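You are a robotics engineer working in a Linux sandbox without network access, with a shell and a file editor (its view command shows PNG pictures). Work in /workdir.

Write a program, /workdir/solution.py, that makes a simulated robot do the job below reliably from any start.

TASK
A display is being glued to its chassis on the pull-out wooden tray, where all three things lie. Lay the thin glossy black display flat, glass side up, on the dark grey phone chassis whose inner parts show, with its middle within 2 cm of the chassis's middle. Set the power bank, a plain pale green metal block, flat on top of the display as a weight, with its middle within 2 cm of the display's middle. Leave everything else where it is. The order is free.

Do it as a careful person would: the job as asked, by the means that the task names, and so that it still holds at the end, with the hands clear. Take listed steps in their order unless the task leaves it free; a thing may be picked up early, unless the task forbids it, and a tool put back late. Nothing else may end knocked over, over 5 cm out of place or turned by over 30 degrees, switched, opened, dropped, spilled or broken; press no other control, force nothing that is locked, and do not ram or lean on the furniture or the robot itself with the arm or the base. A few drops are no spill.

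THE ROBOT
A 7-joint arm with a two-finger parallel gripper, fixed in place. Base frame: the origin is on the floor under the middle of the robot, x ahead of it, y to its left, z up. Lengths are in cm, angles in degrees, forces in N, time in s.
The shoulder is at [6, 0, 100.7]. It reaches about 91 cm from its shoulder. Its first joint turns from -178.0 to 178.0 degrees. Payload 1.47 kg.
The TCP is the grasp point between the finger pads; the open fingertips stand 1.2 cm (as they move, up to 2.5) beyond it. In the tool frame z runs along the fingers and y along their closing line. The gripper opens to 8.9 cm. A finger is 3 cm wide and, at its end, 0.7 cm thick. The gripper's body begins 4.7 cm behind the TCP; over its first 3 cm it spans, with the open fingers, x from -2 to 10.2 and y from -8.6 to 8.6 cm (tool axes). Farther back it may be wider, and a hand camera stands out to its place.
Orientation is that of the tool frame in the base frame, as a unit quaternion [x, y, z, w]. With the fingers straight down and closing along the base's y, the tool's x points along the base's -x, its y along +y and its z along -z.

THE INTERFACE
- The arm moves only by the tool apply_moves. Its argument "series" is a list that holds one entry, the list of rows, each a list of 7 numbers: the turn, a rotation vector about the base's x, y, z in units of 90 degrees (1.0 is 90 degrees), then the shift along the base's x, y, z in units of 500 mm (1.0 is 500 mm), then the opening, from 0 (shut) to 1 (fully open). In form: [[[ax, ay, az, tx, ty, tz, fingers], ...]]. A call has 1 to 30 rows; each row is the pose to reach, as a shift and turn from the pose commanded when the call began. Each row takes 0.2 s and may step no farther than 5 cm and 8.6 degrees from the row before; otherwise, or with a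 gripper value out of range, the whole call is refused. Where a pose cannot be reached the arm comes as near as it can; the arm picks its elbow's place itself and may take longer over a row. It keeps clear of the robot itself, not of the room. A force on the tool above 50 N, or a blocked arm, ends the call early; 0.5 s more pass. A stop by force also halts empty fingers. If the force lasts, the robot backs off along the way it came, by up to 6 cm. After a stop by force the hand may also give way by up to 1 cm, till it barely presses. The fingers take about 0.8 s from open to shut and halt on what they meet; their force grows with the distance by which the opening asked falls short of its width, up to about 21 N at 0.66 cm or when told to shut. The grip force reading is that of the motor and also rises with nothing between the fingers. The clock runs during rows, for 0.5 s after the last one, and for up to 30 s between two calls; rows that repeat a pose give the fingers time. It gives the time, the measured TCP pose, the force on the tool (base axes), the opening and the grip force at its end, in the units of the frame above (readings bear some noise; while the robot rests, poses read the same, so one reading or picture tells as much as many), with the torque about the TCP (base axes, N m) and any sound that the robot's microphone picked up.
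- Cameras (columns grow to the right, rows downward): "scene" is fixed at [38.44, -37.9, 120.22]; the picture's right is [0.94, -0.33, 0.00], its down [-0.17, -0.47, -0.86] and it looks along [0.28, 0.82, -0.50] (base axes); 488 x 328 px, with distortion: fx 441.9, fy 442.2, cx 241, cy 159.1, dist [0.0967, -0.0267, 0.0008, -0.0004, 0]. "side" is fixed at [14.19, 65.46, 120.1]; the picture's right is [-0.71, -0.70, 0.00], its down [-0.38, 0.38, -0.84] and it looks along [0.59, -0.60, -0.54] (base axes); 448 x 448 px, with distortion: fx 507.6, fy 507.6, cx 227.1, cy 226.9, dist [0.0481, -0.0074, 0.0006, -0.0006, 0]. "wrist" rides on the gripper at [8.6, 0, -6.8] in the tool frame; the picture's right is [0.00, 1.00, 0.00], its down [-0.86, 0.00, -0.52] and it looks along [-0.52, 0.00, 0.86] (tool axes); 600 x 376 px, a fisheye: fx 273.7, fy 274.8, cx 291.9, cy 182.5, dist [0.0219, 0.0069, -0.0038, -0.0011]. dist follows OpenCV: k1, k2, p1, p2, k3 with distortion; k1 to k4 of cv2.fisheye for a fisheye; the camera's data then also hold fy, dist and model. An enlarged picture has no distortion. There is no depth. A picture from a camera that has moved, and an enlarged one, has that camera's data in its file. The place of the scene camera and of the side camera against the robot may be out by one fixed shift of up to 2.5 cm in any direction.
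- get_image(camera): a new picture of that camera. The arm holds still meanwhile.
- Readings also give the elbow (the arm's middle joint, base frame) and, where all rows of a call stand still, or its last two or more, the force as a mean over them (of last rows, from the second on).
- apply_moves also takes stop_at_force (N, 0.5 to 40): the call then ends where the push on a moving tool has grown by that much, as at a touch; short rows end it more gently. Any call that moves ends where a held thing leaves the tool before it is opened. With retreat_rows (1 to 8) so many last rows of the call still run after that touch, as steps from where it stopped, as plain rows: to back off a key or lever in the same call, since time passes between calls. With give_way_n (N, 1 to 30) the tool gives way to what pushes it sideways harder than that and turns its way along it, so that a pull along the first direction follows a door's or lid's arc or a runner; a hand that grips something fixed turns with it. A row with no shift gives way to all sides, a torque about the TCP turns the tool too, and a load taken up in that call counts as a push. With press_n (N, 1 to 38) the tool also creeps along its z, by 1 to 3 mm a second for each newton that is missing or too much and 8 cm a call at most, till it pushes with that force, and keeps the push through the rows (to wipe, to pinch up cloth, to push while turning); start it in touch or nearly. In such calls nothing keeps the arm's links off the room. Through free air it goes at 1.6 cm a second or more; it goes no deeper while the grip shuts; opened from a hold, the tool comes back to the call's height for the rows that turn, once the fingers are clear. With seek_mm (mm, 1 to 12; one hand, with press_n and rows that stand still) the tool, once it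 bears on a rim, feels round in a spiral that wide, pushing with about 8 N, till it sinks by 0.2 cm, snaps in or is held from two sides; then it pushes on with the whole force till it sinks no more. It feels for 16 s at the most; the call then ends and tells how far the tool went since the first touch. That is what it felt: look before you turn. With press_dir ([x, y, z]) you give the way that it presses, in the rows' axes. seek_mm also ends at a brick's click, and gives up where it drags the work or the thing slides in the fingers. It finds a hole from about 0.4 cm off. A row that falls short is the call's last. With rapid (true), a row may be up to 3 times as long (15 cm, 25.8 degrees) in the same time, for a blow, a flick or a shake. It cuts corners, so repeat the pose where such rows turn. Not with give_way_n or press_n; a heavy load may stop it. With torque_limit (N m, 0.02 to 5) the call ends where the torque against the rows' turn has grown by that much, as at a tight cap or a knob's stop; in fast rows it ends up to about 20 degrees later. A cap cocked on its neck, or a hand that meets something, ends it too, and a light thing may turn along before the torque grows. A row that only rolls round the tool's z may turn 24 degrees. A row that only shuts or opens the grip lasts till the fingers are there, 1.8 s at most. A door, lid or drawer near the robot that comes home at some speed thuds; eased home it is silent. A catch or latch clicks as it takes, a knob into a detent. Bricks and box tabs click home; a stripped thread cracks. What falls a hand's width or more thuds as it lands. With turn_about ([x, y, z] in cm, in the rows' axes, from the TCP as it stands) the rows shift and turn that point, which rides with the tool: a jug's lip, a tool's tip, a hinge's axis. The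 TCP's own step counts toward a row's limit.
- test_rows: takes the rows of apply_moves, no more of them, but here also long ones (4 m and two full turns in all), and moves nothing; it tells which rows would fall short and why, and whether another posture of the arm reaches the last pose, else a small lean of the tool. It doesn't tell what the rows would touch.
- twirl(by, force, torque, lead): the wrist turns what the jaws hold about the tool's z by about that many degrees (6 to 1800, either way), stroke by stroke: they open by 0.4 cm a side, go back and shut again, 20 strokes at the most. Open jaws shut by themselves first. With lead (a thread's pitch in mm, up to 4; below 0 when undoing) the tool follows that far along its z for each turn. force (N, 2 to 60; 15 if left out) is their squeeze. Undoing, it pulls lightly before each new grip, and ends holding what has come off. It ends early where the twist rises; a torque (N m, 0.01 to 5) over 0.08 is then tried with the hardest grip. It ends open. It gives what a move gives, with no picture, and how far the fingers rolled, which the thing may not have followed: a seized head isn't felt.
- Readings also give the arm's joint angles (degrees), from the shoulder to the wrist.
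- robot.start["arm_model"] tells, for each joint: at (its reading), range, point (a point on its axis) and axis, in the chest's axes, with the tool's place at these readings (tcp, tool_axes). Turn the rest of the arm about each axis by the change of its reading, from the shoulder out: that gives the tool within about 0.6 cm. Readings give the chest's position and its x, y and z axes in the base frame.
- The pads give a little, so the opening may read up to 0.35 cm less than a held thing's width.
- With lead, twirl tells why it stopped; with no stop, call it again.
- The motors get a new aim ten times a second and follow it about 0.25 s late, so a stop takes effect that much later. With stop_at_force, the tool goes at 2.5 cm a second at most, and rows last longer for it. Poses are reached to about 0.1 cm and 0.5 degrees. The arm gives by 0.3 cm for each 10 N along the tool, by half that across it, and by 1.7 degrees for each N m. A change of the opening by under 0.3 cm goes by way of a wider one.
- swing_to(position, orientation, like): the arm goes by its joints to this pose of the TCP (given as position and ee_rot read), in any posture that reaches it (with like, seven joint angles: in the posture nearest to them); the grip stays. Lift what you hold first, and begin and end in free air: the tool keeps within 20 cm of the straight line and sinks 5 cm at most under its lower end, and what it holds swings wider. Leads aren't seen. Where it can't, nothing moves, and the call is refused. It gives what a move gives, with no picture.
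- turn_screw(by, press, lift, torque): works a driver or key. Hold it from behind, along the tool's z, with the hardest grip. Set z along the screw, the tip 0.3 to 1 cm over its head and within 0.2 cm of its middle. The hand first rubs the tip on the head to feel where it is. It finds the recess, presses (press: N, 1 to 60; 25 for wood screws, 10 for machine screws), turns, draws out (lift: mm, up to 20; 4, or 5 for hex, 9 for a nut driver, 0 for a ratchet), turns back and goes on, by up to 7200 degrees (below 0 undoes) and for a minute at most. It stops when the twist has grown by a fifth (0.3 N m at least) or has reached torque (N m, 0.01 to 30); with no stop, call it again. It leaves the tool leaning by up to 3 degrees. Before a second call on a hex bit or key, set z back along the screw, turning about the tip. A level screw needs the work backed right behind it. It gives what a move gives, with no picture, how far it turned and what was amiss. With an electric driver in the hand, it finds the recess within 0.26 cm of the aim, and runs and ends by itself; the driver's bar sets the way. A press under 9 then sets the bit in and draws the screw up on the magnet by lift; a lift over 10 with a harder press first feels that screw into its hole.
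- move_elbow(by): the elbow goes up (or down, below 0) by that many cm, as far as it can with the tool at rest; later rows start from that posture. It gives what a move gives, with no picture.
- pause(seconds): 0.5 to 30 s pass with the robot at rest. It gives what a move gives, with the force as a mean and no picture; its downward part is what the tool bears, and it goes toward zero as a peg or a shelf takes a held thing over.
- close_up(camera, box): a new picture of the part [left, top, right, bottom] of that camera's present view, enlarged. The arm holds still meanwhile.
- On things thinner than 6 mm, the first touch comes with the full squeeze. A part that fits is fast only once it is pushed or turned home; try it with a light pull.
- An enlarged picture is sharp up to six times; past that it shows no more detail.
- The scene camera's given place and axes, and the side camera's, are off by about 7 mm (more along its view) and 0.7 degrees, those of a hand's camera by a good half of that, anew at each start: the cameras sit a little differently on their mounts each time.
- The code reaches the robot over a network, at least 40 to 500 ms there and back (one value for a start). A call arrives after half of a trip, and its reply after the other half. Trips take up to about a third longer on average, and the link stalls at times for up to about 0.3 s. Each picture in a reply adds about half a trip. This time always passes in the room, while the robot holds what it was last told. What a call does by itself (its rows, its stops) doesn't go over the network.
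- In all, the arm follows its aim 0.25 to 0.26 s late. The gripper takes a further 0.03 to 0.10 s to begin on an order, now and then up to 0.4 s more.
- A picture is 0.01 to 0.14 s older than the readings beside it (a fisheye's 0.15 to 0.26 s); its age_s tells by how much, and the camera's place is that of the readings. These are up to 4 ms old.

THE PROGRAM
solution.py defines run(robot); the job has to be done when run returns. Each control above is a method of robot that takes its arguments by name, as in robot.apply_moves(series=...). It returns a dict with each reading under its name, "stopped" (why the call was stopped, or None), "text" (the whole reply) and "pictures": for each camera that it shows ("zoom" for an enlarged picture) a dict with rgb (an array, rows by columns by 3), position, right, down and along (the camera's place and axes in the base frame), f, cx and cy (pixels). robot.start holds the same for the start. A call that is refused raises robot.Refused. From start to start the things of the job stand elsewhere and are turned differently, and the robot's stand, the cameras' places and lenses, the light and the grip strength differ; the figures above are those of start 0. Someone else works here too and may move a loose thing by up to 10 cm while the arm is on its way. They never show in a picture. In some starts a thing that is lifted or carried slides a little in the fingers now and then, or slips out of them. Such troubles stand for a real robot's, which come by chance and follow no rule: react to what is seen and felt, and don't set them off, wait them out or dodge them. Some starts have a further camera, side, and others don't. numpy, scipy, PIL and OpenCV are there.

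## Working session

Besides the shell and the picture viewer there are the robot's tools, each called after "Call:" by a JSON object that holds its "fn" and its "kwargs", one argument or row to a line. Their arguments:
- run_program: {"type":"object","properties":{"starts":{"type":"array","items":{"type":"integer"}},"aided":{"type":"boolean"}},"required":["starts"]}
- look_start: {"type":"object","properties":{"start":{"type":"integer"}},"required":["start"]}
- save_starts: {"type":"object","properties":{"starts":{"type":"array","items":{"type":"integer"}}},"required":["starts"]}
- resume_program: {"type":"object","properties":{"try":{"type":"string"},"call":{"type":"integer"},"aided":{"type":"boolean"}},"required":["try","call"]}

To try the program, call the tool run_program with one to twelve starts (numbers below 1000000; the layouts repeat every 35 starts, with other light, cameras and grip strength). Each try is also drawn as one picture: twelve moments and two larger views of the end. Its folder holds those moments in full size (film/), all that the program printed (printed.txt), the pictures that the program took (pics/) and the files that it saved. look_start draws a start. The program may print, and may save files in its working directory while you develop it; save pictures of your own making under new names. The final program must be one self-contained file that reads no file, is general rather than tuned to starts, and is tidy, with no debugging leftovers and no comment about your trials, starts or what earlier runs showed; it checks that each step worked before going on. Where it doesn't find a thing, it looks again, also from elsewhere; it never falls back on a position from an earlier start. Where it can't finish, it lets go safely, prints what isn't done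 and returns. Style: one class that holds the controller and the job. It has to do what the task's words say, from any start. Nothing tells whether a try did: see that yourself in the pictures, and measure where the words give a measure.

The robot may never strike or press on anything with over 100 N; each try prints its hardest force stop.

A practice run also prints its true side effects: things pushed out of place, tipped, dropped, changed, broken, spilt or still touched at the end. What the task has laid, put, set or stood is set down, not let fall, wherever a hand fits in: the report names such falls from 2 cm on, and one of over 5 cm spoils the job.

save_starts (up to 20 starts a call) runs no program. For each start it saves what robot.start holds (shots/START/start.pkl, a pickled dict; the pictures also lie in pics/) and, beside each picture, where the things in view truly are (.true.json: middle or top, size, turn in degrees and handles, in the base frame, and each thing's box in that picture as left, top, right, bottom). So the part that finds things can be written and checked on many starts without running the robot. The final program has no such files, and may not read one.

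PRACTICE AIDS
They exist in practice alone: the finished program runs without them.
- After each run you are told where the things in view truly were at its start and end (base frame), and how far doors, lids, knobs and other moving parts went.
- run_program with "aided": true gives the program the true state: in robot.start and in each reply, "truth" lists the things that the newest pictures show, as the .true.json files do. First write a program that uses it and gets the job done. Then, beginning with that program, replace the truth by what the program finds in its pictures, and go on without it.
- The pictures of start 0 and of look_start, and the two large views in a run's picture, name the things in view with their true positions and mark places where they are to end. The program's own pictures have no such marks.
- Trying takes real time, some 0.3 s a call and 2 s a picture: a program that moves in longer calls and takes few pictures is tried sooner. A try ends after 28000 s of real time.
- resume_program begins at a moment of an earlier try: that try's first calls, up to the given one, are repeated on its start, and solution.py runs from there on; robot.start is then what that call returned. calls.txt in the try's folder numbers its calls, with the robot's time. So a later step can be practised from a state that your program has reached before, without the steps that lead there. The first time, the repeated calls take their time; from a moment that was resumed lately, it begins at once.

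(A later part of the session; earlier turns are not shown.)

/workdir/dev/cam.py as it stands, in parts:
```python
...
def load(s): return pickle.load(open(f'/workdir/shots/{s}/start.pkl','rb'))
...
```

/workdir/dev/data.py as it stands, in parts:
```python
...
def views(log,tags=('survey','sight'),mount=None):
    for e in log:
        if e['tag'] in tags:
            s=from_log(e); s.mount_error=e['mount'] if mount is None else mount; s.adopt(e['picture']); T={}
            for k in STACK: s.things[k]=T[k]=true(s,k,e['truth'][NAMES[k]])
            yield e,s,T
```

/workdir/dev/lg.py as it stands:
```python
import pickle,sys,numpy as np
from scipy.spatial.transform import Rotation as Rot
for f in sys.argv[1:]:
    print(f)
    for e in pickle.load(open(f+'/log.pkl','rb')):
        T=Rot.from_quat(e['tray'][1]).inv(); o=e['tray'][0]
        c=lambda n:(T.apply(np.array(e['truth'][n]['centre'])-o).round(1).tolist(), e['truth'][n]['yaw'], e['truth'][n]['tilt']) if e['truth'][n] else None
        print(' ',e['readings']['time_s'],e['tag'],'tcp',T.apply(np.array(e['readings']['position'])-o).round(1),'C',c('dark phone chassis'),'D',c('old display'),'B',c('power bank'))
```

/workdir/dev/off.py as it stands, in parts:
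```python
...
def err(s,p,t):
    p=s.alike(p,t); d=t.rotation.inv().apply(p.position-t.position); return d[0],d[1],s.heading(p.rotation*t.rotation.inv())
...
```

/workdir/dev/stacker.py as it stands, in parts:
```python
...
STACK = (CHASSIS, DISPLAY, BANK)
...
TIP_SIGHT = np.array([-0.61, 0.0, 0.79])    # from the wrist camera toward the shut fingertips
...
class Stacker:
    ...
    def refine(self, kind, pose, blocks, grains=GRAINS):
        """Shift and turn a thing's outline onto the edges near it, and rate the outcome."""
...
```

```bash
cd /workdir/dev; head -60 ../runs/021_start252/printed.txt; python lg.py ../runs/021_start252 | head -60; cat wrap_truth.py; cat off.py; cat data.py; cat t_view.py
```

```text
61s survey 7 chas(-0.8,-0.6,0) disp(-0.5,0.5,0) powe(-0.4,-0.9,0)
73s sight disp(1.6,-0.2,0)
98s grasp disp [14.8, 14.4, 0.0] -1 [-1.6, 0.0, 0.2, 0.0] lvl 0.04 op 6.24 F 20.2
121s survey 1 chas(0.3,-0.8,-0) disp(0.0,0.5,-0) powe(-0.4,-0.9,0)
121s drag display
142s survey 1 chas(0.0,-0.6,-1) disp(0.2,0.4,-0) powe(-0.4,-0.9,0)
Trouble: the display is no longer in sight.
156s    op 7.04 z 5.3 None
164s survey 1 chas(0.3,-0.6,0) disp(0.2,0.4,-0) powe(-0.4,-0.9,0)
173s sight disp(-0.5,-0.1,0)
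Trouble: the display is no longer in sight.
179s    op 7.08 z 5.2 None
187s survey 1 chas(0.3,-0.8,0) disp(0.1,0.4,0) powe(-0.4,-0.9,0)
196s sight disp(-0.5,-0.1,0)
Trouble: the display is no longer in sight.
202s    op 7.08 z 5.1 None
210s survey 1 chas(0.3,-0.6,-0) disp(-0.0,0.4,-0) powe(-0.4,-0.9,0)
218s sight disp(-0.5,-0.1,0)
Trouble: the display is no longer in sight.
225s    op 7.11 z 5.1 None
232s survey 1 chas(0.3,-0.6,-0) disp(-0.1,0.4,-0) powe(-0.4,-0.9,0)
241s sight disp(-0.5,-0.1,0)
Trouble: the display is no longer in sight.
247s    op 7.1 z 5.3 None
255s survey 1 chas(0.3,-0.6,-0) disp(0.1,0.4,0) powe(-0.4,-0.9,0)
263s sight disp(-0.5,-0.1,0)
Trouble: the display is no longer in sight.
269s    op 7.08 z 5.2 None
277s survey 1 chas(0.3,-0.6,0) disp(0.2,0.4,-0) powe(-0.4,-0.9,0)
Trouble: the display is no longer in sight.
293s    op 7.06 z 5.1 None
301s survey 1 chas(0.3,-0.8,0) disp(0.2,0.4,0) powe(-0.4,-0.9,0)
Trouble: the display is no longer in sight.
316s    op 7.07 z 5.2 None
323s survey 1 chas(0.3,-0.8,0) disp(0.2,0.4,0) powe(-0.4,-0.9,0)
Trouble: the display is no longer in sight.
338s    op 7.1 z 5.3 None
346s survey 1 chas(0.1,-0.6,-0) disp(0.2,0.4,0) powe(-0.4,-0.9,0)
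Trouble: the display is no longer in sight.
361s    op 7.06 z 5.3 None
368s survey 1 chas(0.2,-0.8,0) disp(0.2,0.4,0) powe(-0.4,-0.8,0)
Trouble: the display is no longer in sight.
384s    op 7.12 z 5.4 None
392s survey 1 chas(0.2,-0.8,-0) disp(0.2,0.4,0) powe(-0.4,-0.8,0)
Trouble: the display is no longer in sight.
408s    op 7.11 z 5.1 None
415s survey 1 chas(0.3,-0.6,0) disp(0.2,0.4,0) powe(-0.4,-0.9,0)
Trouble: the display is no longer in sight.
430s    op 7.07 z 5.4 None
438s survey 1 chas(0.2,-0.6,0) disp(0.1,0.4,-0) powe(-0.4,-0.9,0)
446s sight disp(-0.4,-0.1,0)
Trouble: the display is no longer in sight.
453s    op 7.08 z 5.3 None
461s survey 1 chas(0.2,-0.8,-0) disp(0.2,0.4,0) powe(-0.4,-0.8,0)
Trouble: the display is no longer in sight.
476s    op 7.08 z 5.3 None
483s survey 1 chas(0.2,-0.8,-0) disp(0.2,0.4,-0) powe(-0.4,-0.8,0)
492s sight disp(-0.4,-0.0,-0)
Trouble: the display is no longer in sight.
498s    op 7.07 z 5.5 None
../runs/021_start252
  0.0 first_sight tcp [38.8 30.  22. ] C ([50.6, 32.2, 0.3], -134.0, 0) D ([44.9, 44.6, 0.1], -45.0, 0) B ([70.4, 17.0, 0.5], -45.0, 0)
  8.4 first_sight tcp [30.1 23.2 30. ] C ([50.6, 32.2, 0.3], -134.0, 0) D ([44.9, 44.6, 0.1], -45.0, 0) B ([70.4, 17.0, 0.5], -45.0, 0)
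  11.8 first_sight tcp [11.2 36.3 30. ] C ([50.6, 32.2, 0.3], -134.0, 0) D ([44.9, 44.6, 0.1], -45.0, 0) B ([70.4, 17.0, 0.5], -45.0, 0)
  17.6 view_tray tcp [ 2.5  0.1 25.2] C ([3.3, 1.0, 0.3], -134.0, 0) D ([8.1, 13.8, 0.1], -45.0, 0) B ([6.4, -23.8, 0.5], -45.0, 0)
  21.6 check_bare tcp [  6.8 -15.3   6.8] C ([4.1, 3.0, 0.3], -134.0, 0) D ([8.9, 15.8, 0.1], -45.0, 0) B ([7.3, -21.8, 0.5], -45.0, 0)
  28.3 check_bare tcp [  7.1 -14.9   4.5] C ([4.1, 3.0, 0.3], -134.0, 0) D ([8.9, 15.8, 0.1], -45.0, 0) B ([7.3, -21.8, 0.5], -45.0, 0)
  32.0 view_tray tcp [ 2.3 -0.3 25.1] C ([4.1, 3.0, 0.3], -134.0, 0) D ([8.9, 15.8, 0.1], -45.0, 0) B ([7.3, -21.8, 0.5], -45.0, 0)
  34.9 survey tcp [ 2.5  0.  25. ] C ([4.3, 3.0, 0.3], -134.0, 0) D ([9.1, 15.8, 0.1], -45.0, 0) B ([7.4, -21.8, 0.5], -45.0, 0)
  39.9 survey tcp [ 4.1 14.1 19.9] C ([4.3, 3.0, 0.3], -134.0, 0) D ([9.1, 15.8, 0.1], -45.0, 0) B ([7.4, -21.8, 0.5], -45.0, 0)
  44.7 survey tcp [  4.1 -13.7  19.7] C ([4.3, 3.0, 0.3], -134.0, 0) D ([9.1, 15.8, 0.1], -45.0, 0) B ([7.4, -21.8, 0.5], -45.0, 0)
  48.7 survey tcp [ 8.8  0.1 15.2] C ([4.3, 3.0, 0.3], -134.0, 0) D ([9.1, 15.8, 0.1], -45.0, 0) B ([7.4, -21.8, 0.5], -45.0, 0)
  52.4 survey tcp [ 9.2 17.9 13.9] C ([4.3, 3.0, 0.3], -134.0, 0) D ([9.1, 15.8, 0.1], -45.0, 0) B ([7.4, -21.8, 0.5], -45.0, 0)
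  56.2 survey tcp [-4.   8.  18.2] C ([4.3, 3.0, 0.3], -134.0, 0) D ([9.1, 15.8, 0.1], -45.0, 0) B ([7.4, -21.8, 0.5], -45.0, 0)
  61.0 survey tcp [  2.4 -22.1  25. ] C ([4.3, 3.0, 0.3], -134.0, 0) D ([9.1, 15.8, 0.1], -45.0, 0) B ([7.4, -21.8, 0.5], -45.0, 0)
  67.2 sight tcp [ 8.7 16.2 11. ] C ([4.3, 3.0, 0.3], -134.0, 0) D ([9.1, 15.8, 0.1], -45.0, 0) B ([7.4, -21.8, 0.5], -45.0, 0)
  73.4 sight tcp [ 8.7 15.9  4.3] C ([4.3, 3.0, 0.3], -134.0, 0) D ([15.2, 14.5, 0.1], -45.0, 0) B ([7.4, -21.8, 0.5], -45.0, 0)
  78.8 sight tcp [13.7 14.2 11. ] C ([4.3, 3.0, 0.3], -134.0, 0) D ([15.2, 14.5, 0.1], -45.0, 0) B ([7.4, -21.8, 0.5], -45.0, 0)
  82.3 sight tcp [13.4 14.4 10.9] C ([4.3, 3.0, 0.3], -134.0, 0) D ([15.2, 14.5, 0.1], -45.0, 0) B ([7.4, -21.8, 0.5], -45.0, 0)
  88.0 sight tcp [13.5 14.4  4.7] C ([4.3, 3.0, 0.3], -134.0, 0) D ([15.2, 14.5, 0.1], -45.0, 0) B ([7.4, -21.8, 0.5], -45.0, 0)
  108.2 chassis_stays tcp [4.5 2.4 4.5] C ([4.3, 3.0, 0.3], -134.0, 0) D ([4.5, 4.3, 2.6], 47.0, 0) B ([7.4, -21.8, 0.5], -45.0, 0)
  121.0 survey tcp [ 2.6  0.  25. ] C ([4.3, 3.0, 0.3], -134.0, 0) D ([4.5, 4.3, 0.8], 47.0, 0) B ([7.4, -21.8, 0.5], -45.0, 0)
  141.8 survey tcp [ 2.5 -0.3 24.8] C ([4.3, 3.0, 0.3], -134.0, 0) D ([5.8, 6.3, 0.8], 47.0, 0) B ([7.4, -21.8, 0.5], -45.0, 0)
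  150.1 sight tcp [ 5.3  6.8 11.8] C ([4.3, 3.0, 0.3], -134.0, 0) D ([5.8, 6.3, 0.8], 47.0, 0) B ([7.4, -21.8, 0.5], -45.0, 0)
  156.4 sight tcp [5.8 6.3 5.3] C ([4.3, 3.0, 0.3], -134.0, 0) D ([5.8, 6.3, 0.8], 47.0, 0) B ([7.4, -21.8, 0.5], -45.0, 0)
  164.2 survey tcp [ 2.6  0.2 25. ] C ([4.3, 3.0, 0.3], -134.0, 0) D ([5.8, 6.3, 0.8], 47.0, 0) B ([7.4, -21.8, 0.5], -45.0, 0)
  172.6 sight tcp [ 5.5  6.5 11.7] C ([4.3, 3.0, 0.3], -134.0, 0) D ([5.8, 6.3, 0.8], 47.0, 0) B ([7.4, -21.8, 0.5], -45.0, 0)
  179.2 sight tcp [6.  6.  5.2] C ([4.3, 3.0, 0.3], -134.0, 0) D ([5.8, 6.3, 0.8], 47.0, 0) B ([7.4, -21.8, 0.5], -45.0, 0)
  187.0 survey tcp [ 2.7  0.1 24.9] C ([4.3, 3.0, 0.3], -134.0, 0) D ([5.8, 6.3, 0.8], 47.0, 0) B ([7.4, -21.8, 0.5], -45.0, 0)
  195.6 sight tcp [ 5.3  6.3 11.8] C ([4.3, 3.0, 0.3], -134.0, 0) D ([5.8, 6.3, 0.8], 47.0, 0) B ([7.4, -21.8, 0.5], -45.0, 0)
  202.2 sight tcp [5.9 5.7 5.1] C ([4.3, 3.0, 0.3], -134.0, 0) D ([5.8, 6.3, 0.8], 47.0, 0) B ([7.4, -21.8, 0.5], -45.0, 0)
  209.8 survey tcp [ 2.4 -0.1 25. ] C ([4.3, 3.0, 0.3], -134.0, 0) D ([5.8, 6.3, 0.8], 47.0, 0) B ([7.4, -21.8, 0.5], -45.0, 0)
  218.1 sight tcp [ 5.6  6.3 11.8] C ([4.3, 3.0, 0.3], -134.0, 0) D ([5.8, 6.3, 0.8], 47.0, 0) B ([7.4, -21.8, 0.5], -45.0, 0)
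  224.6 sight tcp [5.9 5.9 5.1] C ([4.3, 3.0, 0.3], -134.0, 0) D ([5.8, 6.3, 0.8], 47.0, 0) B ([7.4, -21.8, 0.5], -45.0, 0)
  232.4 survey tcp [ 2.6 -0.2 25. ] C ([4.3, 3.0, 0.3], -134.0, 0) D ([5.8, 6.3, 0.8], 47.0, 0) B ([7.4, -21.8, 0.5], -45.0, 0)
  240.6 sight tcp [ 5.4  6.3 11.6] C ([4.3, 3.0, 0.3], -134.0, 0) D ([5.8, 6.3, 0.8], 47.0, 0) B ([7.4, -21.8, 0.5], -45.0, 0)
  247.0 sight tcp [6.  5.8 5.3] C ([4.3, 3.0, 0.3], -134.0, 0) D ([5.8, 6.3, 0.8], 47.0, 0) B ([7.4, -21.8, 0.5], -45.0, 0)
  254.7 survey tcp [ 2.6  0.2 25.1] C ([4.3, 3.0, 0.3], -134.0, 0) D ([5.8, 6.3, 0.8], 47.0, 0) B ([7.4, -21.8, 0.5], -45.0, 0)
  262.9 sight tcp [ 5.4  6.4 11.7] C ([4.3, 3.0, 0.3], -134.0, 0) D ([5.8, 6.3, 0.8], 47.0, 0) B ([7.4, -21.8, 0.5], -45.0, 0)
  269.4 sight tcp [5.9 5.8 5.2] C ([4.3, 3.0, 0.3], -134.0, 0) D ([5.8, 6.3, 0.8], 47.0, 0) B ([7.4, -21.8, 0.5], -45.0, 0)
  277.2 survey tcp [ 2.2 -0.1 24.8] C ([4.3, 3.0, 0.3], -134.0, 0) D ([5.8, 6.3, 0.8], 47.0, 0) B ([7.4, -21.8, 0.5], -45.0, 0)
  285.6 sight tcp [ 5.4 12.1 11.6] C ([4.3, 3.0, 0.3], -134.0, 0) D ([5.8, 6.3, 0.8], 47.0, 0) B ([7.4, -21.8, 0.5], -45.0, 0)
  293.0 sight tcp [5.9 5.8 5.1] C ([4.3, 3.0, 0.3], -134.0, 0) D ([5.8, 6.3, 0.8], 47.0, 0) B ([7.4, -21.8, 0.5], -45.0, 0)
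  300.7 survey tcp [ 2.6  0.1 25. ] C ([4.3, 3.0, 0.3], -134.0, 0) D ([5.8, 6.3, 0.8], 47.0, 0) B ([7.4, -21.8, 0.5], -45.0, 0)
  309.1 sight tcp [ 5.3  6.5 11.7] C ([4.3, 3.0, 0.3], -134.0, 0) D ([5.8, 6.3, 0.8], 47.0, 0) B ([7.4, -21.8, 0.5], -45.0, 0)
  315.6 sight tcp [5.7 6.3 5.2] C ([4.3, 3.0, 0.3], -134.0, 0) D ([5.8, 6.3, 0.8], 47.0, 0) B ([7.4, -21.8, 0.5], -45.0, 0)
  323.4 survey tcp [ 2.8 -0.2 24.9] C ([4.3, 3.0, 0.3], -134.0, 0) D ([5.8, 6.3, 0.8], 47.0, 0) B ([7.4, -21.8, 0.5], -45.0, 0)
  331.7 sight tcp [ 5.4  6.6 11.5] C ([4.3, 3.0, 0.3], -134.0, 0) D ([5.8, 6.3, 0.8], 47.0, 0) B ([7.4, -21.8, 0.5], -45.0, 0)
  338.1 sight tcp [5.6 6.3 5.3] C ([4.3, 3.0, 0.3], -134.0, 0) D ([5.8, 6.3, 0.8], 47.0, 0) B ([7.4, -21.8, 0.5], -45.0, 0)
  345.8 survey tcp [ 2.6  0.  25. ] C ([4.3, 3.0, 0.3], -134.0, 0) D ([5.8, 6.3, 0.8], 47.0, 0) B ([7.4, -21.8, 0.5], -45.0, 0)
  354.2 sight tcp [ 5.3  6.4 11.9] C ([4.3, 3.0, 0.3], -134.0, 0) D ([5.8, 6.3, 0.8], 47.0, 0) B ([7.4, -21.8, 0.5], -45.0, 0)
  360.7 sight tcp [5.9 6.2 5.3] C ([4.3, 3.0, 0.3], -134.0, 0) D ([5.8, 6.3, 0.8], 47.0, 0) B ([7.4, -21.8, 0.5], -45.0, 0)
  368.4 survey tcp [ 2.5 -0.  24.9] C ([4.3, 3.0, 0.3], -134.0, 0) D ([5.8, 6.3, 0.8], 47.0, 0) B ([7.4, -21.8, 0.5], -45.0, 0)
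  376.8 sight tcp [ 5.2 12.1 11.3] C ([4.3, 3.0, 0.3], -134.0, 0) D ([5.8, 6.3, 0.8], 47.0, 0) B ([7.4, -21.8, 0.5], -45.0, 0)
  384.1 sight tcp [6.  6.  5.4] C ([4.3, 3.0, 0.3], -134.0, 0) D ([5.8, 6.3, 0.8], 47.0, 0) B ([7.4, -21.8, 0.5], -45.0, 0)
  391.9 survey tcp [ 2.7 -0.1 25. ] C ([4.3, 3.0, 0.3], -134.0, 0) D ([5.8, 6.3, 0.8], 47.0, 0) B ([7.4, -21.8, 0.5], -45.0, 0)
  400.2 sight tcp [ 5.3 11.9 11.4] C ([4.3, 3.0, 0.3], -134.0, 0) D ([5.8, 6.3, 0.8], 47.0, 0) B ([7.4, -21.8, 0.5], -45.0, 0)
  407.6 sight tcp [5.8 6.2 5.1] C ([4.3, 3.0, 0.3], -134.0, 0) D ([5.8, 6.3, 0.8], 47.0, 0) B ([7.4, -21.8, 0.5], -45.0, 0)
  415.4 survey tcp [ 2.5 -0.1 24.8] C ([4.3, 3.0, 0.3], -134.0, 0) D ([5.8, 6.3, 0.8], 47.0, 0) B ([7.4, -21.8, 0.5], -45.0, 0)
  423.8 sight tcp [ 5.5  6.5 11.8] C ([4.3, 3.0, 0.3], -134.0, 0) D ([5.8, 6.3, 0.8], 47.0, 0) B ([7.4, -21.8, 0.5], -45.0, 0)

import pickle, time
NAMES={CHASSIS:'dark phone chassis',DISPLAY:'old display',BANK:'power bank'}
class Spy:
    def __init__(s,r): s.r=r; s.start=r.start; s.Refused=r.Refused; s.th={}; s.fresh={}; s.note(r.start)
    def note(s,k):
        s.last=k
        if k.get('truth') is not None:
            s.fresh={t['name']:t for t in k['truth']}; s.th.update(s.fresh)
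        return k
    def __getattr__(s,n):
        f=getattr(s.r,n)
        return lambda **kw: s.note(f(**kw))
class Dev(Stacker):
    log=[]
    def true(s,kind):
        t=s.robot.th[NAMES[kind]]
        p=Pose(s.in_tray(t['centre']), s.tray.rotation.inv()*s.yaw(t['yaw']+90))
        return s.at_rest(kind,p)
    def look(s):
        Stacker.look(s)
        import inspect
        s.log.append(dict(tag=inspect.stack()[1].function,picture=s.view.picture,truth={n:s.robot.th.get(n) for n in [*NAMES.values(),'pull-out tray']},fresh=list(s.robot.fresh),
             readings={k:v for k,v in s.readings.items() if k not in('truth','pictures','text')},tray=(s.tray.position,s.tray.rotation.as_quat()),cmd=s.opening,
             things={k.name:(v.position,v.rotation.as_quat()) for k,v in s.things.items()},mount=s.mount_error,tray_colour=s.tray_colour))
    def say(s,*a):
        print(f"{s.readings['time_s']:.0f}s",*a)
    def follow(s,poses,**kw):
        try:
            r=Stacker.follow(s,poses,**kw)
            return r
        except RuntimeError:
            s.say('   short',s.readings['joint angles'],'at',s.tcp.position.round(1),'aim',poses[-1].position.round(1),'askew',np.degrees((s.tcp.rotation*poses[-1].rotation.inv()).as_rotvec()).round(1),s.readings['text'].split('elbow')[-1][:300]); raise
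    def grasp(s,kind,plan):
        try: h=Stacker.grasp(s,kind,plan)
        finally:
            s.say('grasp',kind.name[:4],plan.thing.position.round(1).tolist(),round(s.heading(plan.thing.rotation)),np.round(plan.grip,1).tolist(),'lvl',round((plan.thing.rotation.inv().apply(s.failed_grips[kind][-1]-s.grip_pose(plan.thing,plan.grip._replace(level=0),CLEAR_OPENING).position))[2],2),'op',s.readings['opening'],'F',s.readings['finger_force'])
        return h
    def let_go(s):
        s.say('   op',s.readings['opening'],'z',s.tcp.position[2].round(1),s.readings['stopped'] and s.readings['stopped'][:50]); Stacker.let_go(s)
    def set_down(s,kind,rest,held):
        r=Stacker.set_down(s,kind,rest,held)
        if abs(r)>0.1: s.say('   set',kind.name,round(r,2))
        return r
    def off(s,kind):
        if kind not in s.things or NAMES[kind] not in s.robot.th: return 'none'
        t=s.true(kind); p=s.alike(s.things[kind],t); d=t.rotation.inv().apply(p.position-t.position)
        return f"{kind.name[:4]}({d[0]:.1f},{d[1]:.1f},{s.heading(p.rotation*t.rotation.inv()):.0f})"
    def survey(s):
        try: return Stacker.survey(s)
        finally:
            n=sum(e['tag']=='survey' for e in s.log); views=n-getattr(s,'nv',0); s.nv=n
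            if views>1 or any(k not in s.things or norm((s.things[k].position-s.true(k).position)[:2])>0.6 for k in STACK): s.say('survey',views,*[s.off(k) for k in STACK])
    def sight(s,kind):
        p=Stacker.sight(s,kind)
        if norm((p.position-s.true(kind).position)[:2])>0.4: s.say('sight',s.off(kind))
        return p
    def drag(s,kind):
        s.say('drag',kind.name); return Stacker.drag(s,kind)
    def report(s):
        th=s.robot.th
        try:
            c,d,b=[np.array(th[NAMES[k]]['centre']) for k in (CHASSIS,DISPLAY,BANK)]
            s.say('RESULT d-c',(d-c).round(1),'b-d',(b-d).round(1),'tilt',[th[NAMES[k]]['tilt'] for k in (DISPLAY,BANK)],'level',s.tray.position[2].round(2),'cpu',round(time.process_time()))
        except KeyError: pass
        pickle.dump(s.log,open('log.pkl','wb'))
class Truth(Dev):
    def survey(s):
        s.go_to_viewpoint(2.5,0,25); s.look()
        for k in (CHASSIS,DISPLAY,BANK): s.things[k]=s.true(k)
        return []
    def sight(s,kind):
        s.look(); s.things[kind]=s.true(kind); return s.things[kind]
def run(robot):
    d=Dev(Spy(robot))
    try: d.do_job()
    finally: d.report()
import sys,pickle,time,types,numpy as np,cv2,glob
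sys.path.insert(0,'/workdir/dev')
from stacker import *
import cam
NAMES={CHASSIS:'dark phone chassis',DISPLAY:'old display',BANK:'power bank'}
def make(readings,start=None):
    r=types.SimpleNamespace(start=start or readings,Refused=KeyError); s=Stacker(r); s.readings=readings; return s
def true(s,kind,t):
    return s.at_rest(kind,Pose(s.in_tray(t['centre']), s.tray.rotation.inv()*s.yaw(t['yaw']+90)))
def err(s,p,t):
    p=s.alike(p,t); d=t.rotation.inv().apply(p.position-t.position); return d[0],d[1],s.heading(p.rotation*t.rotation.inv())
def from_log(e):
    s=make(e['readings']); s.tray=Pose(e['tray'][0],Rotation.from_quat(e['tray'][1])); s.tray_seen=s.tray_felt=True
    if e['tray_colour'] is not None: s.tray_colour=e['tray_colour']
    return s
def px(s,P):
    p=s.view.picture; q=dict(p,position=s.view.position,right=s.view.axes[0],down=s.view.axes[1],along=s.view.axes[2]); return cam.project(q,P)
def draw(s,im,kind,pose,col,S=1):
    c=np.array([[1,1],[1,-1],[-1,-1],[-1,1],[1,1]])*[kind.length/2,kind.width/2]
    P=np.vstack([np.linspace(a,b,8) for a,b in zip(c,c[1:])]); P=pose.position+pose.rotation.apply(np.column_stack([P,np.full(len(P),kind.height)]))
    cv2.polylines(im,[np.int32(((px(s,P)+.5)*S-.5)*16)],False,col,1,cv2.LINE_AA,4)
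from off import *
import os
def logs(pats):
    for pat in pats:
        for f in sorted(glob.glob(f'/workdir/runs/{pat}/log.pkl')): yield f.split('/')[-2],pickle.load(open(f,'rb'))
def views(log,tags=('survey','sight'),mount=None):
    for e in log:
        if e['tag'] in tags:
            s=from_log(e); s.mount_error=e['mount'] if mount is None else mount; s.adopt(e['picture']); T={}
            for k in STACK: s.things[k]=T[k]=true(s,k,e['truth'][NAMES[k]])
            yield e,s,T
# usage: t_view.py out.png run:time ...  -> crops round the chassis with truth (green) and fits (red/blue/yellow)
from data import *
tiles=[]
for a in sys.argv[2:]:
    r,t=a.split(':'); log=pickle.load(open(f'/workdir/runs/{r}/log.pkl','rb'))
    e=min(log,key=lambda e:abs(e['readings']['time_s']-float(t)))
    _,s,T=next(views([e],tags=(e['tag'],)))
    s.things={k:Pose(e['things'][k.name][0],Rotation.from_quat(e['things'][k.name][1])) for k in STACK if k.name in e['things']}
    S=2; im=cv2.resize(e['picture']['rgb'],None,fx=S,fy=S,interpolation=cv2.INTER_CUBIC); im=np.uint8(255*(im/255)**0.7); raw=im.copy()
    found={}; print(a,e['tag'],e['readings']['time_s'])
    if e['tag']=='chassis_stays':
        k=max((DISPLAY,BANK),key=lambda k:s.things[k].position[2]); b=[s.block(k,s.things[k],0.4)]
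        f=s.refine(CHASSIS,s.things[CHASSIS],b); print('  held',k.name,'fit',round(f.score,2),round(f.visible,2),np.round(err(s,f.pose,T[CHASSIS]),2)); found={CHASSIS:f.pose,k:s.things[k]}
    else:
        o=s.locate
        def loc(k,b=()):
            f=o(k,b); print('  ',k.name,f and (round(f.score,2),round(f.visible,2),np.round(err(s,f.pose,T[k]),2))); return f
        s.locate=loc; s.pick_out(found)
    for k,c in zip(STACK,((255,0,0),(255,255,0),(0,0,255))):
        if k in found: draw(s,im,k,found[k],c,S)
    if e['tag']=='survey':
        c=px(s,T[CHASSIS].position[None])[0]*S; x,y=int(np.clip(c[0]-150,0,900)),int(np.clip(c[1]-94,0,560)); 
        tiles.append(np.hstack([cv2.resize(i[y:y+188,x:x+300],(600,376),interpolation=cv2.INTER_CUBIC) for i in (raw,im)]))
    else: tiles.append(np.hstack([cv2.resize(i,(600,376),interpolation=cv2.INTER_AREA) for i in (raw,im)]))
cv2.imwrite(sys.argv[1],np.vstack(tiles)[...,::-1])
```

```bash
cd /workdir/dev; ls ../runs/021_start252 ../runs/021_start252/pics | head -80; ls ../runs | tail -20
```

```text
../runs/021_start252:
calls.txt
film
film.png
log.pkl
pics
printed.txt
solution.py

../runs/021_start252/pics:
000_scene.json
000_scene.png
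000_side.json
000_side.png
000_wrist.json
000_wrist.png
001_wrist.json
001_wrist.png
004_wrist.json
004_wrist.png
006_wrist.json
006_wrist.png
009_wrist.json
009_wrist.png
011_wrist.json
011_wrist.png
015_wrist.json
015_wrist.png
018_wrist.json
018_wrist.png
020_wrist.json
020_wrist.png
023_wrist.json
023_wrist.png
025_wrist.json
025_wrist.png
028_wrist.json
028_wrist.png
031_wrist.json
031_wrist.png
033_wrist.json
033_wrist.png
036_wrist.json
036_wrist.png
039_wrist.json
039_wrist.png
042_wrist.json
042_wrist.png
046_wrist.json
046_wrist.png
048_wrist.json
048_wrist.png
051_wrist.json
051_wrist.png
061_wrist.json
061_wrist.png
069_wrist.json
069_wrist.png
078_wrist.json
078_wrist.png
081_wrist.json
081_wrist.png
083_wrist.json
083_wrist.png
087_wrist.json
087_wrist.png
090_wrist.json
090_wrist.png
092_wrist.json
092_wrist.png
096_wrist.json
096_wrist.png
099_wrist.json
099_wrist.png
101_wrist.json
101_wrist.png
105_wrist.json
105_wrist.png
107_wrist.json
107_wrist.png
012_start36
012_start38
012_start41
012_start42
012_start44
012_start46
012_start49
012_start52
012_start53
013_start36
013_start49
016_start76
016_start81
016_start84
021_start156
021_start176
021_start179
021_start219
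021_start252
021_start81
```

```bash
cd /workdir/dev; python - <<'E'
from data import *
log=pickle.load(open('/workdir/runs/021_start252/log.pkl','rb'))
for e in log[:10]:
    print(e['tag'],e['readings']['time_s'],e['mount'].round(2),e['tray'][0].round(2),Rotation.from_quat(e['tray'][1]).as_euler('xyz',degrees=True).round(1),e['tray_colour'])
ims=[log[i]['picture']['rgb'] for i in (0,1,2,3,4,5,6,7)]
cv2.imwrite('v.png',np.vstack([np.hstack(ims[i:i+2]) for i in range(0,8,2)])[...,::-1])
E
python t_view.py v2.png 021_start252:34.9 021_start252:61 021_start252:121 021_start252:156.4
```

```text
first_sight 0.0 [ 0.19 -0.12  0.15] [ 0.  0. 67.] [0. 0. 0.] None
first_sight 8.4 [ 0.19 -0.12  0.15] [ 0.  0. 67.] [0. 0. 0.] [5.481286  5.4106274 5.3270493]
first_sight 11.8 [ 0.19 -0.12  0.15] [ 0.  0. 67.] [0. 0. 0.] [5.250465  5.1721315 5.0946674]
view_tray 17.6 [ 0.19 -0.12  0.15] [49.01 29.13 67.  ] [ 0.   0.  45.4] [5.205723  5.096104  4.9761024]
check_bare 21.6 [ 0.19 -0.12  0.15] [49.82 27.14 67.  ] [ 0.   0.  45.2] [5.2275934 5.116372  5.005455 ]
check_bare 28.3 [ 0.19 -0.12  0.15] [49.82 27.14 67.  ] [ 0.   0.  45.2] [5.2275934 5.116372  5.005455 ]
view_tray 32.0 [ 0.19 -0.12  0.15] [49.82 27.14 66.98] [ 0.   0.  45.2] [5.2275934 5.116372  5.005455 ]
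survey 34.9 [ 0.19 -0.12  0.15] [49.7  27.01 66.98] [ 0.   0.  45.3] [5.1330943 5.024327  4.911474 ]
survey 39.9 [ 0.19 -0.12  0.15] [49.7  27.01 66.98] [ 0.   0.  45.3] [5.1330943 5.024327  4.911474 ]
survey 44.7 [ 0.19 -0.12  0.15] [49.7  27.01 66.98] [ 0.   0.  45.3] [5.1330943 5.024327  4.911474 ]
021_start252:34.9 survey 34.9
   power bank (np.float64(0.91), np.float64(1.0), array([-0.41, -0.92,  0.3 ]))
   chassis None
   display (np.float64(0.96), np.float64(1.0), array([-0.5 ,  0.54,  0.3 ]))
   chassis None
   power bank (np.float64(1.11), np.float64(1.0), array([-0.41, -0.92,  0.3 ]))
021_start252:61 survey 61.0
   power bank (np.float64(0.9), np.float64(1.0), array([-0.38, -0.08,  0.3 ]))
   chassis (np.float64(0.82), np.float64(1.0), array([-0.8 , -0.65,  0.07]))
   display (np.float64(1.07), np.float64(1.0), array([-0.53,  0.96,  0.64]))
   chassis (np.float64(1.03), np.float64(1.0), array([-0.8 , -0.65,  0.07]))
   power bank (np.float64(1.1), np.float64(1.0), array([-0.38, -0.08,  0.3 ]))
021_start252:121 survey 121.0
   power bank (np.float64(1.11), np.float64(1.0), array([-0.44, -0.88,  0.3 ]))
   chassis (np.float64(0.84), np.float64(1.0), array([ 0.1 , -0.71, -0.2 ]))
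   display (np.float64(0.82), np.float64(1.0), array([ 0.03,  0.54, -0.05]))
   chassis (np.float64(0.86), np.float64(0.55), array([ 0.3 , -0.76, -0.2 ]))
   power bank (np.float64(1.11), np.float64(1.0), array([-0.44, -0.88,  0.3 ]))
021_start252:156.4 sight 156.4
   power bank None
   chassis None
   display None
   chassis None
   power bank None
```

View /workdir/dev/v.png

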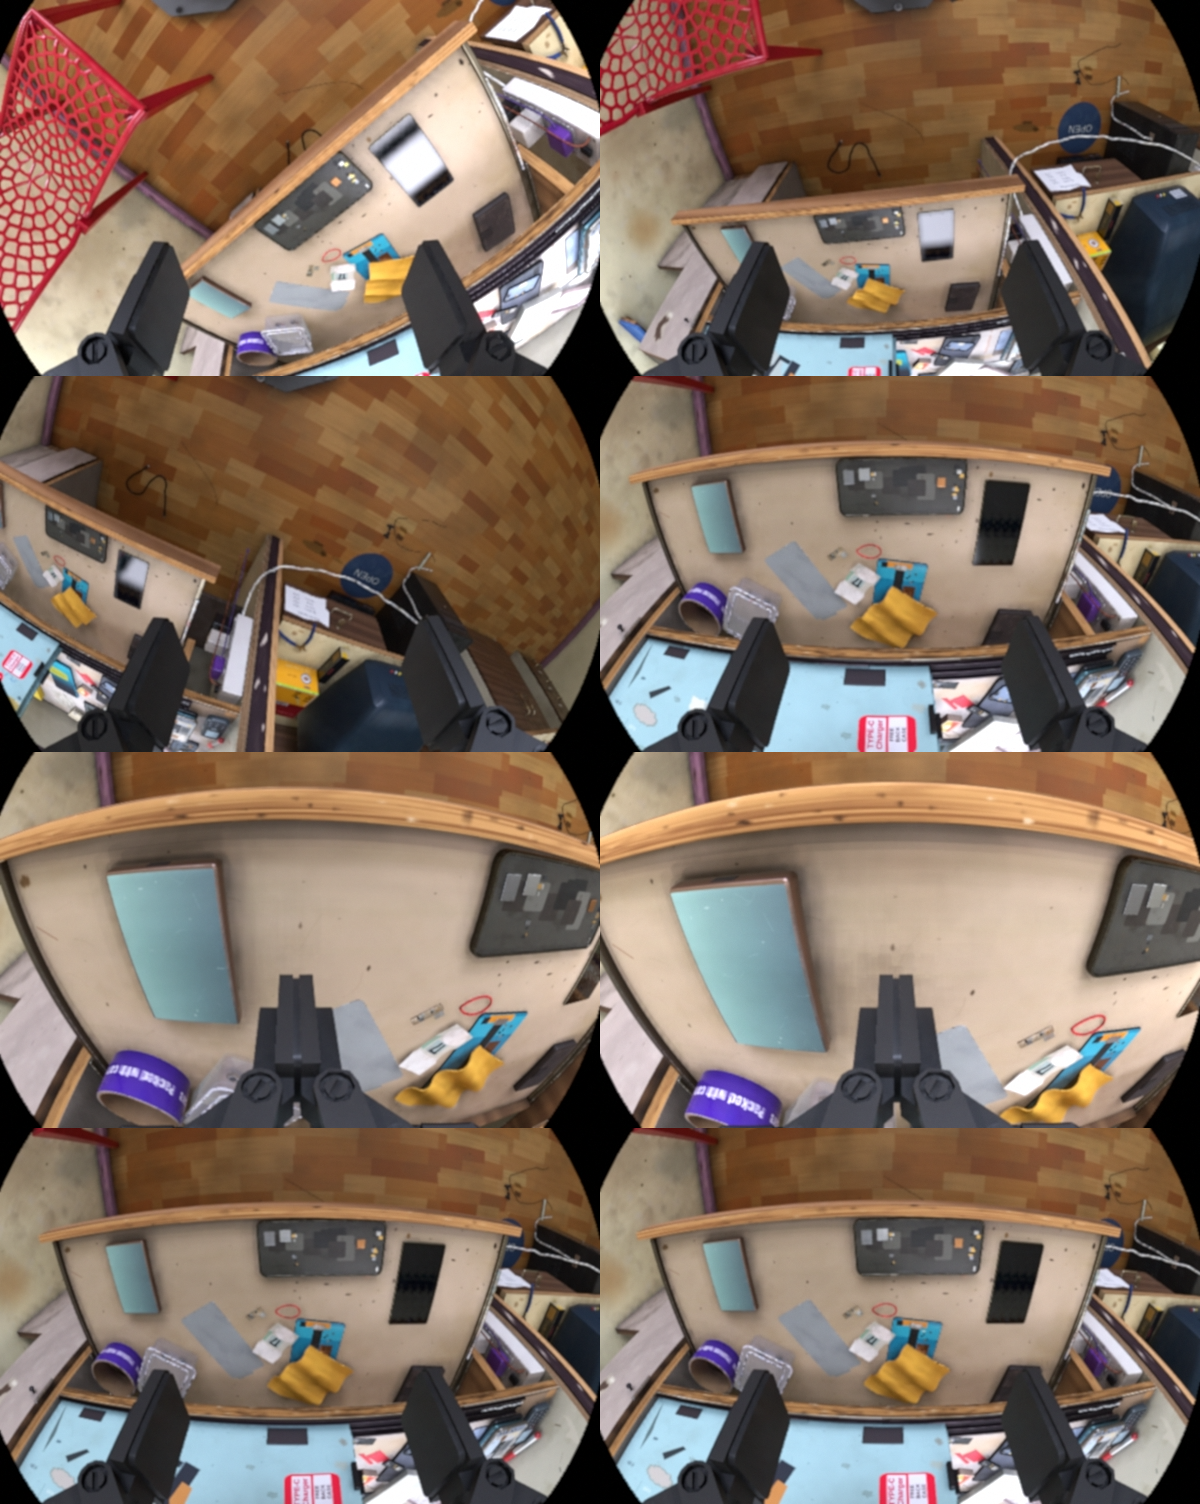

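View /workdir/dev/v2.png

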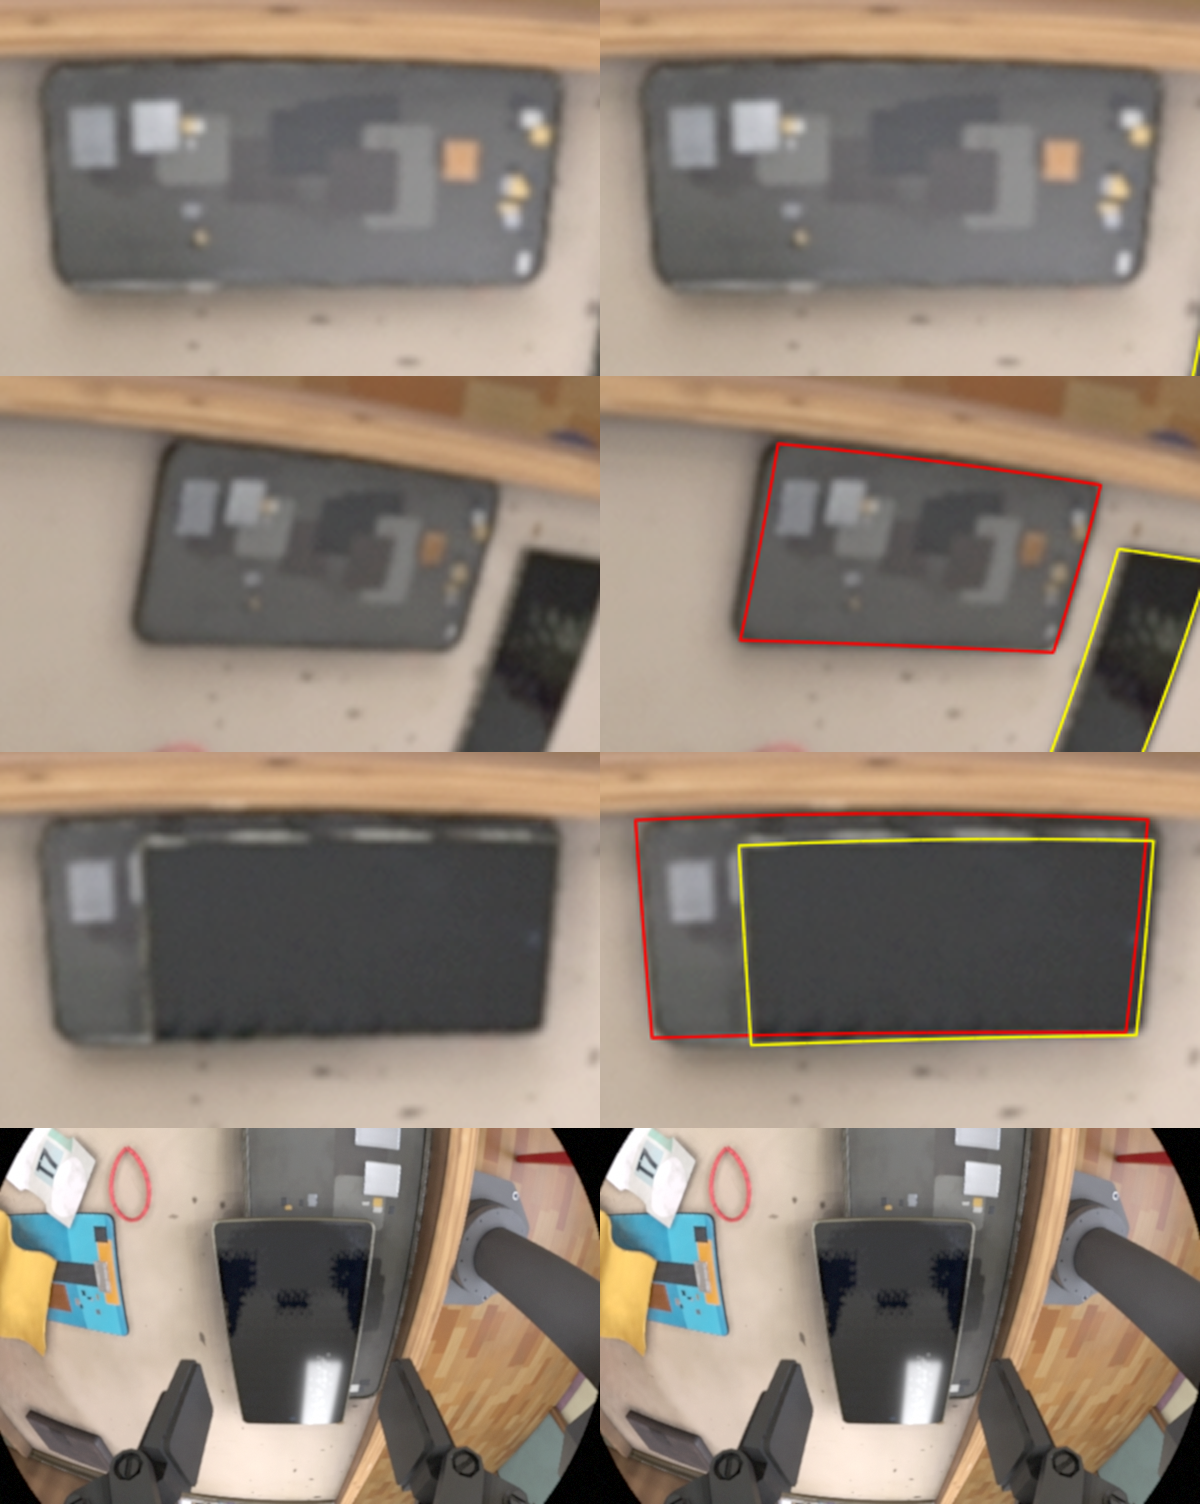

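```bash
cd /workdir/dev; python - <<'E'
from data import *
log=pickle.load(open('/workdir/runs/021_start252/log.pkl','rb'))
for i in (6,7,13,14,15):
    e=log[i]; print(e['tag'],e['readings']['time_s'],e['picture']['f'],e['picture']['fy'],e['picture']['cx'],e['picture']['cy'],e['picture']['dist'])
    for sh in np.arange(-2.4,2.5,0.4):
        _,s,T=next(views([e],tags=(e['tag'],),mount=e['mount']+sh*TIP_SIGHT))
        out=[]
        for k in STACK:
            f=s.refine(k,T[k],[]); out.append(f"{f.score:.2f} {np.round(err(s,f.pose,T[k]),2)}")
        print(f"  {sh:+.1f}",*out,sep='  ')
E
```

```text
view_tray 32.0 273.7 274.8 291.9 182.5 [ 0.0219  0.0069 -0.0038 -0.0011]
  -2.4  0.35 [ 0.57 -1.62  1.39]  0.86 [-1.24  1.58 -0.39]  0.40 [ -1.1   -1.58 -13.19]
  -2.0  0.43 [ 0.55 -1.41 -1.16]  0.91 [-0.9   1.41  0.  ]  0.49 [-0.9  -1.61  8.83]
  -1.6  0.47 [ 0.61 -1.27 -1.59]  0.93 [-0.84  1.23  0.  ]  0.78 [-0.77 -1.61  3.17]
  -1.2  0.47 [ 0.65 -1.1  -1.05]  0.95 [-0.74  1.07  0.  ]  0.87 [-0.7  -1.55  0.4 ]
  -0.8  0.47 [ 0.44 -0.93 -0.23]  0.96 [-0.66  0.9   0.  ]  0.89 [-0.6 -1.3  0.4]
  -0.4  0.49 [ 0.47 -0.8  -0.23]  0.96 [-0.57  0.74  0.  ]  0.90 [-0.5 -1.1  0.4]
  -0.0  0.58 [-0.03 -0.6  -0.15]  0.97 [-0.46  0.57  0.  ]  0.91 [-0.4  -0.87  0.4 ]
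  +0.4  0.69 [ 0.   -0.47  0.04]  0.97 [-0.34  0.4   0.  ]  0.92 [-0.26 -0.63  0.4 ]
  +0.8  0.71 [ 0.03 -0.3   0.27]  0.96 [-0.27  0.24  0.  ]  0.92 [-0.17 -0.4   0.4 ]
  +1.2  0.72 [ 0.06 -0.17  0.27]  0.95 [-0.17  0.06  0.  ]  0.93 [-0.07 -0.13  0.  ]
  +1.6  0.72 [ 0.14 -0.03  0.04]  0.94 [-0.06 -0.1   0.  ]  0.93 [0.  0.1 0.4]
  +2.0  0.72 [0.16 0.1  0.27]  0.93 [ 0.03 -0.27  0.  ]  0.92 [0.1  0.33 0.  ]
  +2.4  0.71 [0.2  0.23 0.27]  0.92 [ 0.13 -0.44  0.  ]  0.92 [0.2  0.53 0.  ]
survey 34.9 273.7 274.8 291.9 182.5 [ 0.0219  0.0069 -0.0038 -0.0011]
  -2.4  0.30 [ 0.72 -1.51  3.72]  0.83 [-1.31  1.51  0.  ]  0.40 [ -1.1   -1.58 -13.19]
  -2.0  0.44 [ 0.65 -1.44 -0.66]  0.89 [-0.97  1.34  0.  ]  0.47 [-0.9  -1.61  8.83]
  -1.6  0.47 [ 0.68 -1.28 -1.32]  0.93 [-0.87  1.2   0.  ]  0.57 [-0.8  -1.61  8.83]
  -1.2  0.47 [ 0.71 -1.1  -1.05]  0.94 [-0.76  1.03  0.  ]  0.87 [-0.7  -1.59  0.4 ]
  -0.8  0.45 [ 0.51 -0.97 -1.05]  0.95 [-0.66  0.87  0.  ]  0.89 [-0.6  -1.38  0.  ]
  -0.4  0.46 [ 0.47 -0.84 -1.05]  0.96 [-0.57  0.7   0.  ]  0.90 [-0.5  -1.13  0.4 ]
  -0.0  0.53 [ 0.   -0.7  -1.01]  0.96 [-0.5   0.53  0.  ]  0.91 [-0.4 -0.9  0.4]
  +0.4  0.64 [ 0.03 -0.54 -1.05]  0.97 [-0.4   0.36  0.  ]  0.91 [-0.3  -0.66  0.4 ]
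  +0.8  0.67 [ 0.07 -0.4  -1.05]  0.96 [-0.3  0.2  0. ]  0.92 [-0.2  -0.43  0.4 ]
  +1.2  0.68 [ 0.1  -0.27 -1.05]  0.96 [-0.2   0.03  0.  ]  0.93 [-0.1 -0.2  0. ]
  +1.6  0.68 [ 0.13 -0.1  -1.05]  0.95 [-0.1  -0.13  0.  ]  0.93 [0.03 0.07 0.4 ]
  +2.0  0.68 [ 0.17  0.04 -1.05]  0.94 [-0.  -0.3  0. ]  0.92 [0.14 0.3  0.  ]
  +2.4  0.67 [ 0.2   0.17 -1.05]  0.93 [ 0.1  -0.43  0.  ]  0.92 [0.24 0.54 0.  ]
survey 61.0 273.7 274.8 291.9 182.5 [ 0.0219  0.0069 -0.0038 -0.0011]
  -2.4  0.38 [-1.52 -1.55 -3.72]  0.30 [-1.08  1.41 -3.06]  0.75 [-1.06 -0.07  0.  ]
  -2.0  0.49 [-1.26 -1.34 -0.12]  0.32 [-0.99  1.   -3.06]  0.81 [-0.93 -0.07  0.  ]
  -1.6  0.53 [-1.2 -1.2  0. ]  0.33 [-0.92  0.64 -3.06]  0.85 [-0.8  -0.07  0.  ]
  -1.2  0.55 [-0.96 -1.06  0.  ]  0.59 [-0.91  1.61 14.45]  0.87 [-0.7 -0.1  0. ]
  -0.8  0.63 [-1.27 -0.94  0.81]  0.67 [-0.74  1.62  6.61]  0.89 [-0.6 -0.1  0. ]
  -0.4  0.76 [-1.04 -0.8   0.54]  0.93 [-0.6   1.62  0.  ]  0.90 [-0.46 -0.1   0.  ]
  -0.0  0.82 [-0.8  -0.63  0.  ]  0.94 [-0.5   1.34  0.  ]  0.90 [-0.36 -0.1   0.  ]
  +0.4  0.85 [-0.53 -0.5   0.  ]  0.94 [-0.4  1.   0. ]  0.91 [-0.26 -0.1   0.  ]
  +0.8  0.86 [-0.26 -0.36  0.  ]  0.93 [-0.33  0.57  0.  ]  0.92 [-0.16 -0.1   0.  ]
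  +1.2  0.87 [-0.   -0.23  0.  ]  0.93 [-0.23  0.2   0.  ]  0.92 [-0.1 -0.1  0. ]
  +1.6  0.86 [ 0.3 -0.1  0. ]  0.92 [-0.14 -0.24  0.  ]  0.91 [ 0.04 -0.1   0.  ]
  +2.0  0.85 [0.54 0.03 0.  ]  0.91 [-0.04 -0.64  0.  ]  0.90 [ 0.1 -0.1  0. ]
  +2.4  0.84 [0.8  0.17 0.  ]  0.90 [ 0.04 -1.04  0.  ]  0.90 [ 0.23 -0.13  0.  ]
sight 67.2 273.7 274.8 291.9 182.5 [ 0.0219  0.0069 -0.0038 -0.0011]
  -2.4  0.28 [ 1.21 -1.13  1.01]  0.59 [-1.62  0.5   0.68]  0.36 [ -1.68  -1.55 -10.64]
  -2.0  0.29 [ 0.97 -0.93  1.01]  0.61 [-1.59  0.51  0.34]  0.46 [ -1.47  -1.58 -10.25]
  -1.6  0.29 [ 0.73 -0.8   1.01]  0.61 [-1.44  0.47 -0.63]  0.50 [ -1.1   -1.2  -13.59]
  -1.2  0.28 [ 0.5  -0.6   1.08]  0.64 [-1.37 -0.19 -1.75]  0.47 [-1.2  -1.2   2.26]
  -0.8  0.25 [ 0.26 -1.22 -5.11]  0.66 [-1.27  0.01  2.77]  0.50 [-1.1  -1.2  -1.13]
  -0.4  0.20 [ 0.02 -1.05 -5.27]  0.59 [-1.17 -0.03  0.39]  0.50 [-0.6  -0.5  -1.13]
  -0.0  0.25 [ 1.3  -0.91 -3.56]  0.65 [-0.39 -0.04  0.  ]  0.47 [0. 0. 0.]
  +0.4  0.27 [ 1.17 -0.7  -2.01]  0.83 [-0.26 -0.04  0.  ]  0.50 [0. 0. 0.]
  +0.8  0.57 [ 0.37 -0.47  0.46]  0.86 [-0.2  0.   0. ]  0.50 [0. 0. 0.]
  +1.2  0.69 [ 0.1 -0.3  0. ]  0.87 [-0.1  0.   0. ]  0.50 [0. 0. 0.]
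  +1.6  0.70 [-0.13 -0.14  0.  ]  0.86 [-0.03  0.    0.  ]  0.50 [0. 0. 0.]
  +2.0  0.63 [-0.34  0.07  0.  ]  0.81 [ 0.1 -0.   0. ]  0.50 [0. 0. 0.]
  +2.4  0.51 [-0.8   0.23  0.  ]  0.62 [ 0.1 -0.   0. ]  0.50 [0. 0. 0.]
sight 73.4 273.7 274.8 291.9 182.5 [ 0.0219  0.0069 -0.0038 -0.0011]
  -2.4  0.21 [ 1.62 -0.03  0.81]  0.60 [0.4  0.47 0.34]  0.50 [0. 0. 0.]
  -2.0  0.25 [1.59 0.03 0.04]  0.62 [0.43 0.5  0.34]  0.50 [0. 0. 0.]
  -1.6  0.28 [ 1.41 -0.34  0.54]  0.48 [0.23 0.5  0.97]  0.50 [0. 0. 0.]
  -1.2  0.32 [ 1.2  -0.23  1.28]  0.46 [-0.06  0.17  0.29]  0.50 [0. 0. 0.]
  -0.8  0.36 [ 1.07 -0.14  0.5 ]  0.37 [0.44 0.19 2.48]  0.50 [0. 0. 0.]
  -0.4  0.37 [0.9  0.   1.08]  0.42 [0.33 0.3  1.61]  0.50 [0. 0. 0.]
  -0.0  0.38 [0.7  0.08 0.27]  0.67 [ 1.55 -0.16 -2.48]  0.50 [0. 0. 0.]
  +0.4  0.39 [0.53 0.01 0.23]  0.70 [ 1.27 -0.1  -0.34]  0.50 [0. 0. 0.]
  +0.8  0.44 [ 0.27 -0.21  0.5 ]  0.78 [ 0.3  -0.07  0.68]  0.50 [0. 0. 0.]
  +1.2  0.54 [ 0.1  -0.23  0.5 ]  0.80 [ 0.1  -0.03  0.68]  0.50 [0. 0. 0.]
  +1.6  0.56 [-0.07 -0.1   0.27]  0.78 [-0.09  0.    0.68]  0.50 [0. 0. 0.]
  +2.0  0.57 [-0.23  0.    0.  ]  0.67 [-0.37  0.03  0.63]  0.50 [0. 0. 0.]
  +2.4  0.58 [-0.4   0.13  0.  ]  0.34 [ -0.87  -0.93 -14.4 ]  0.50 [0. 0. 0.]
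```

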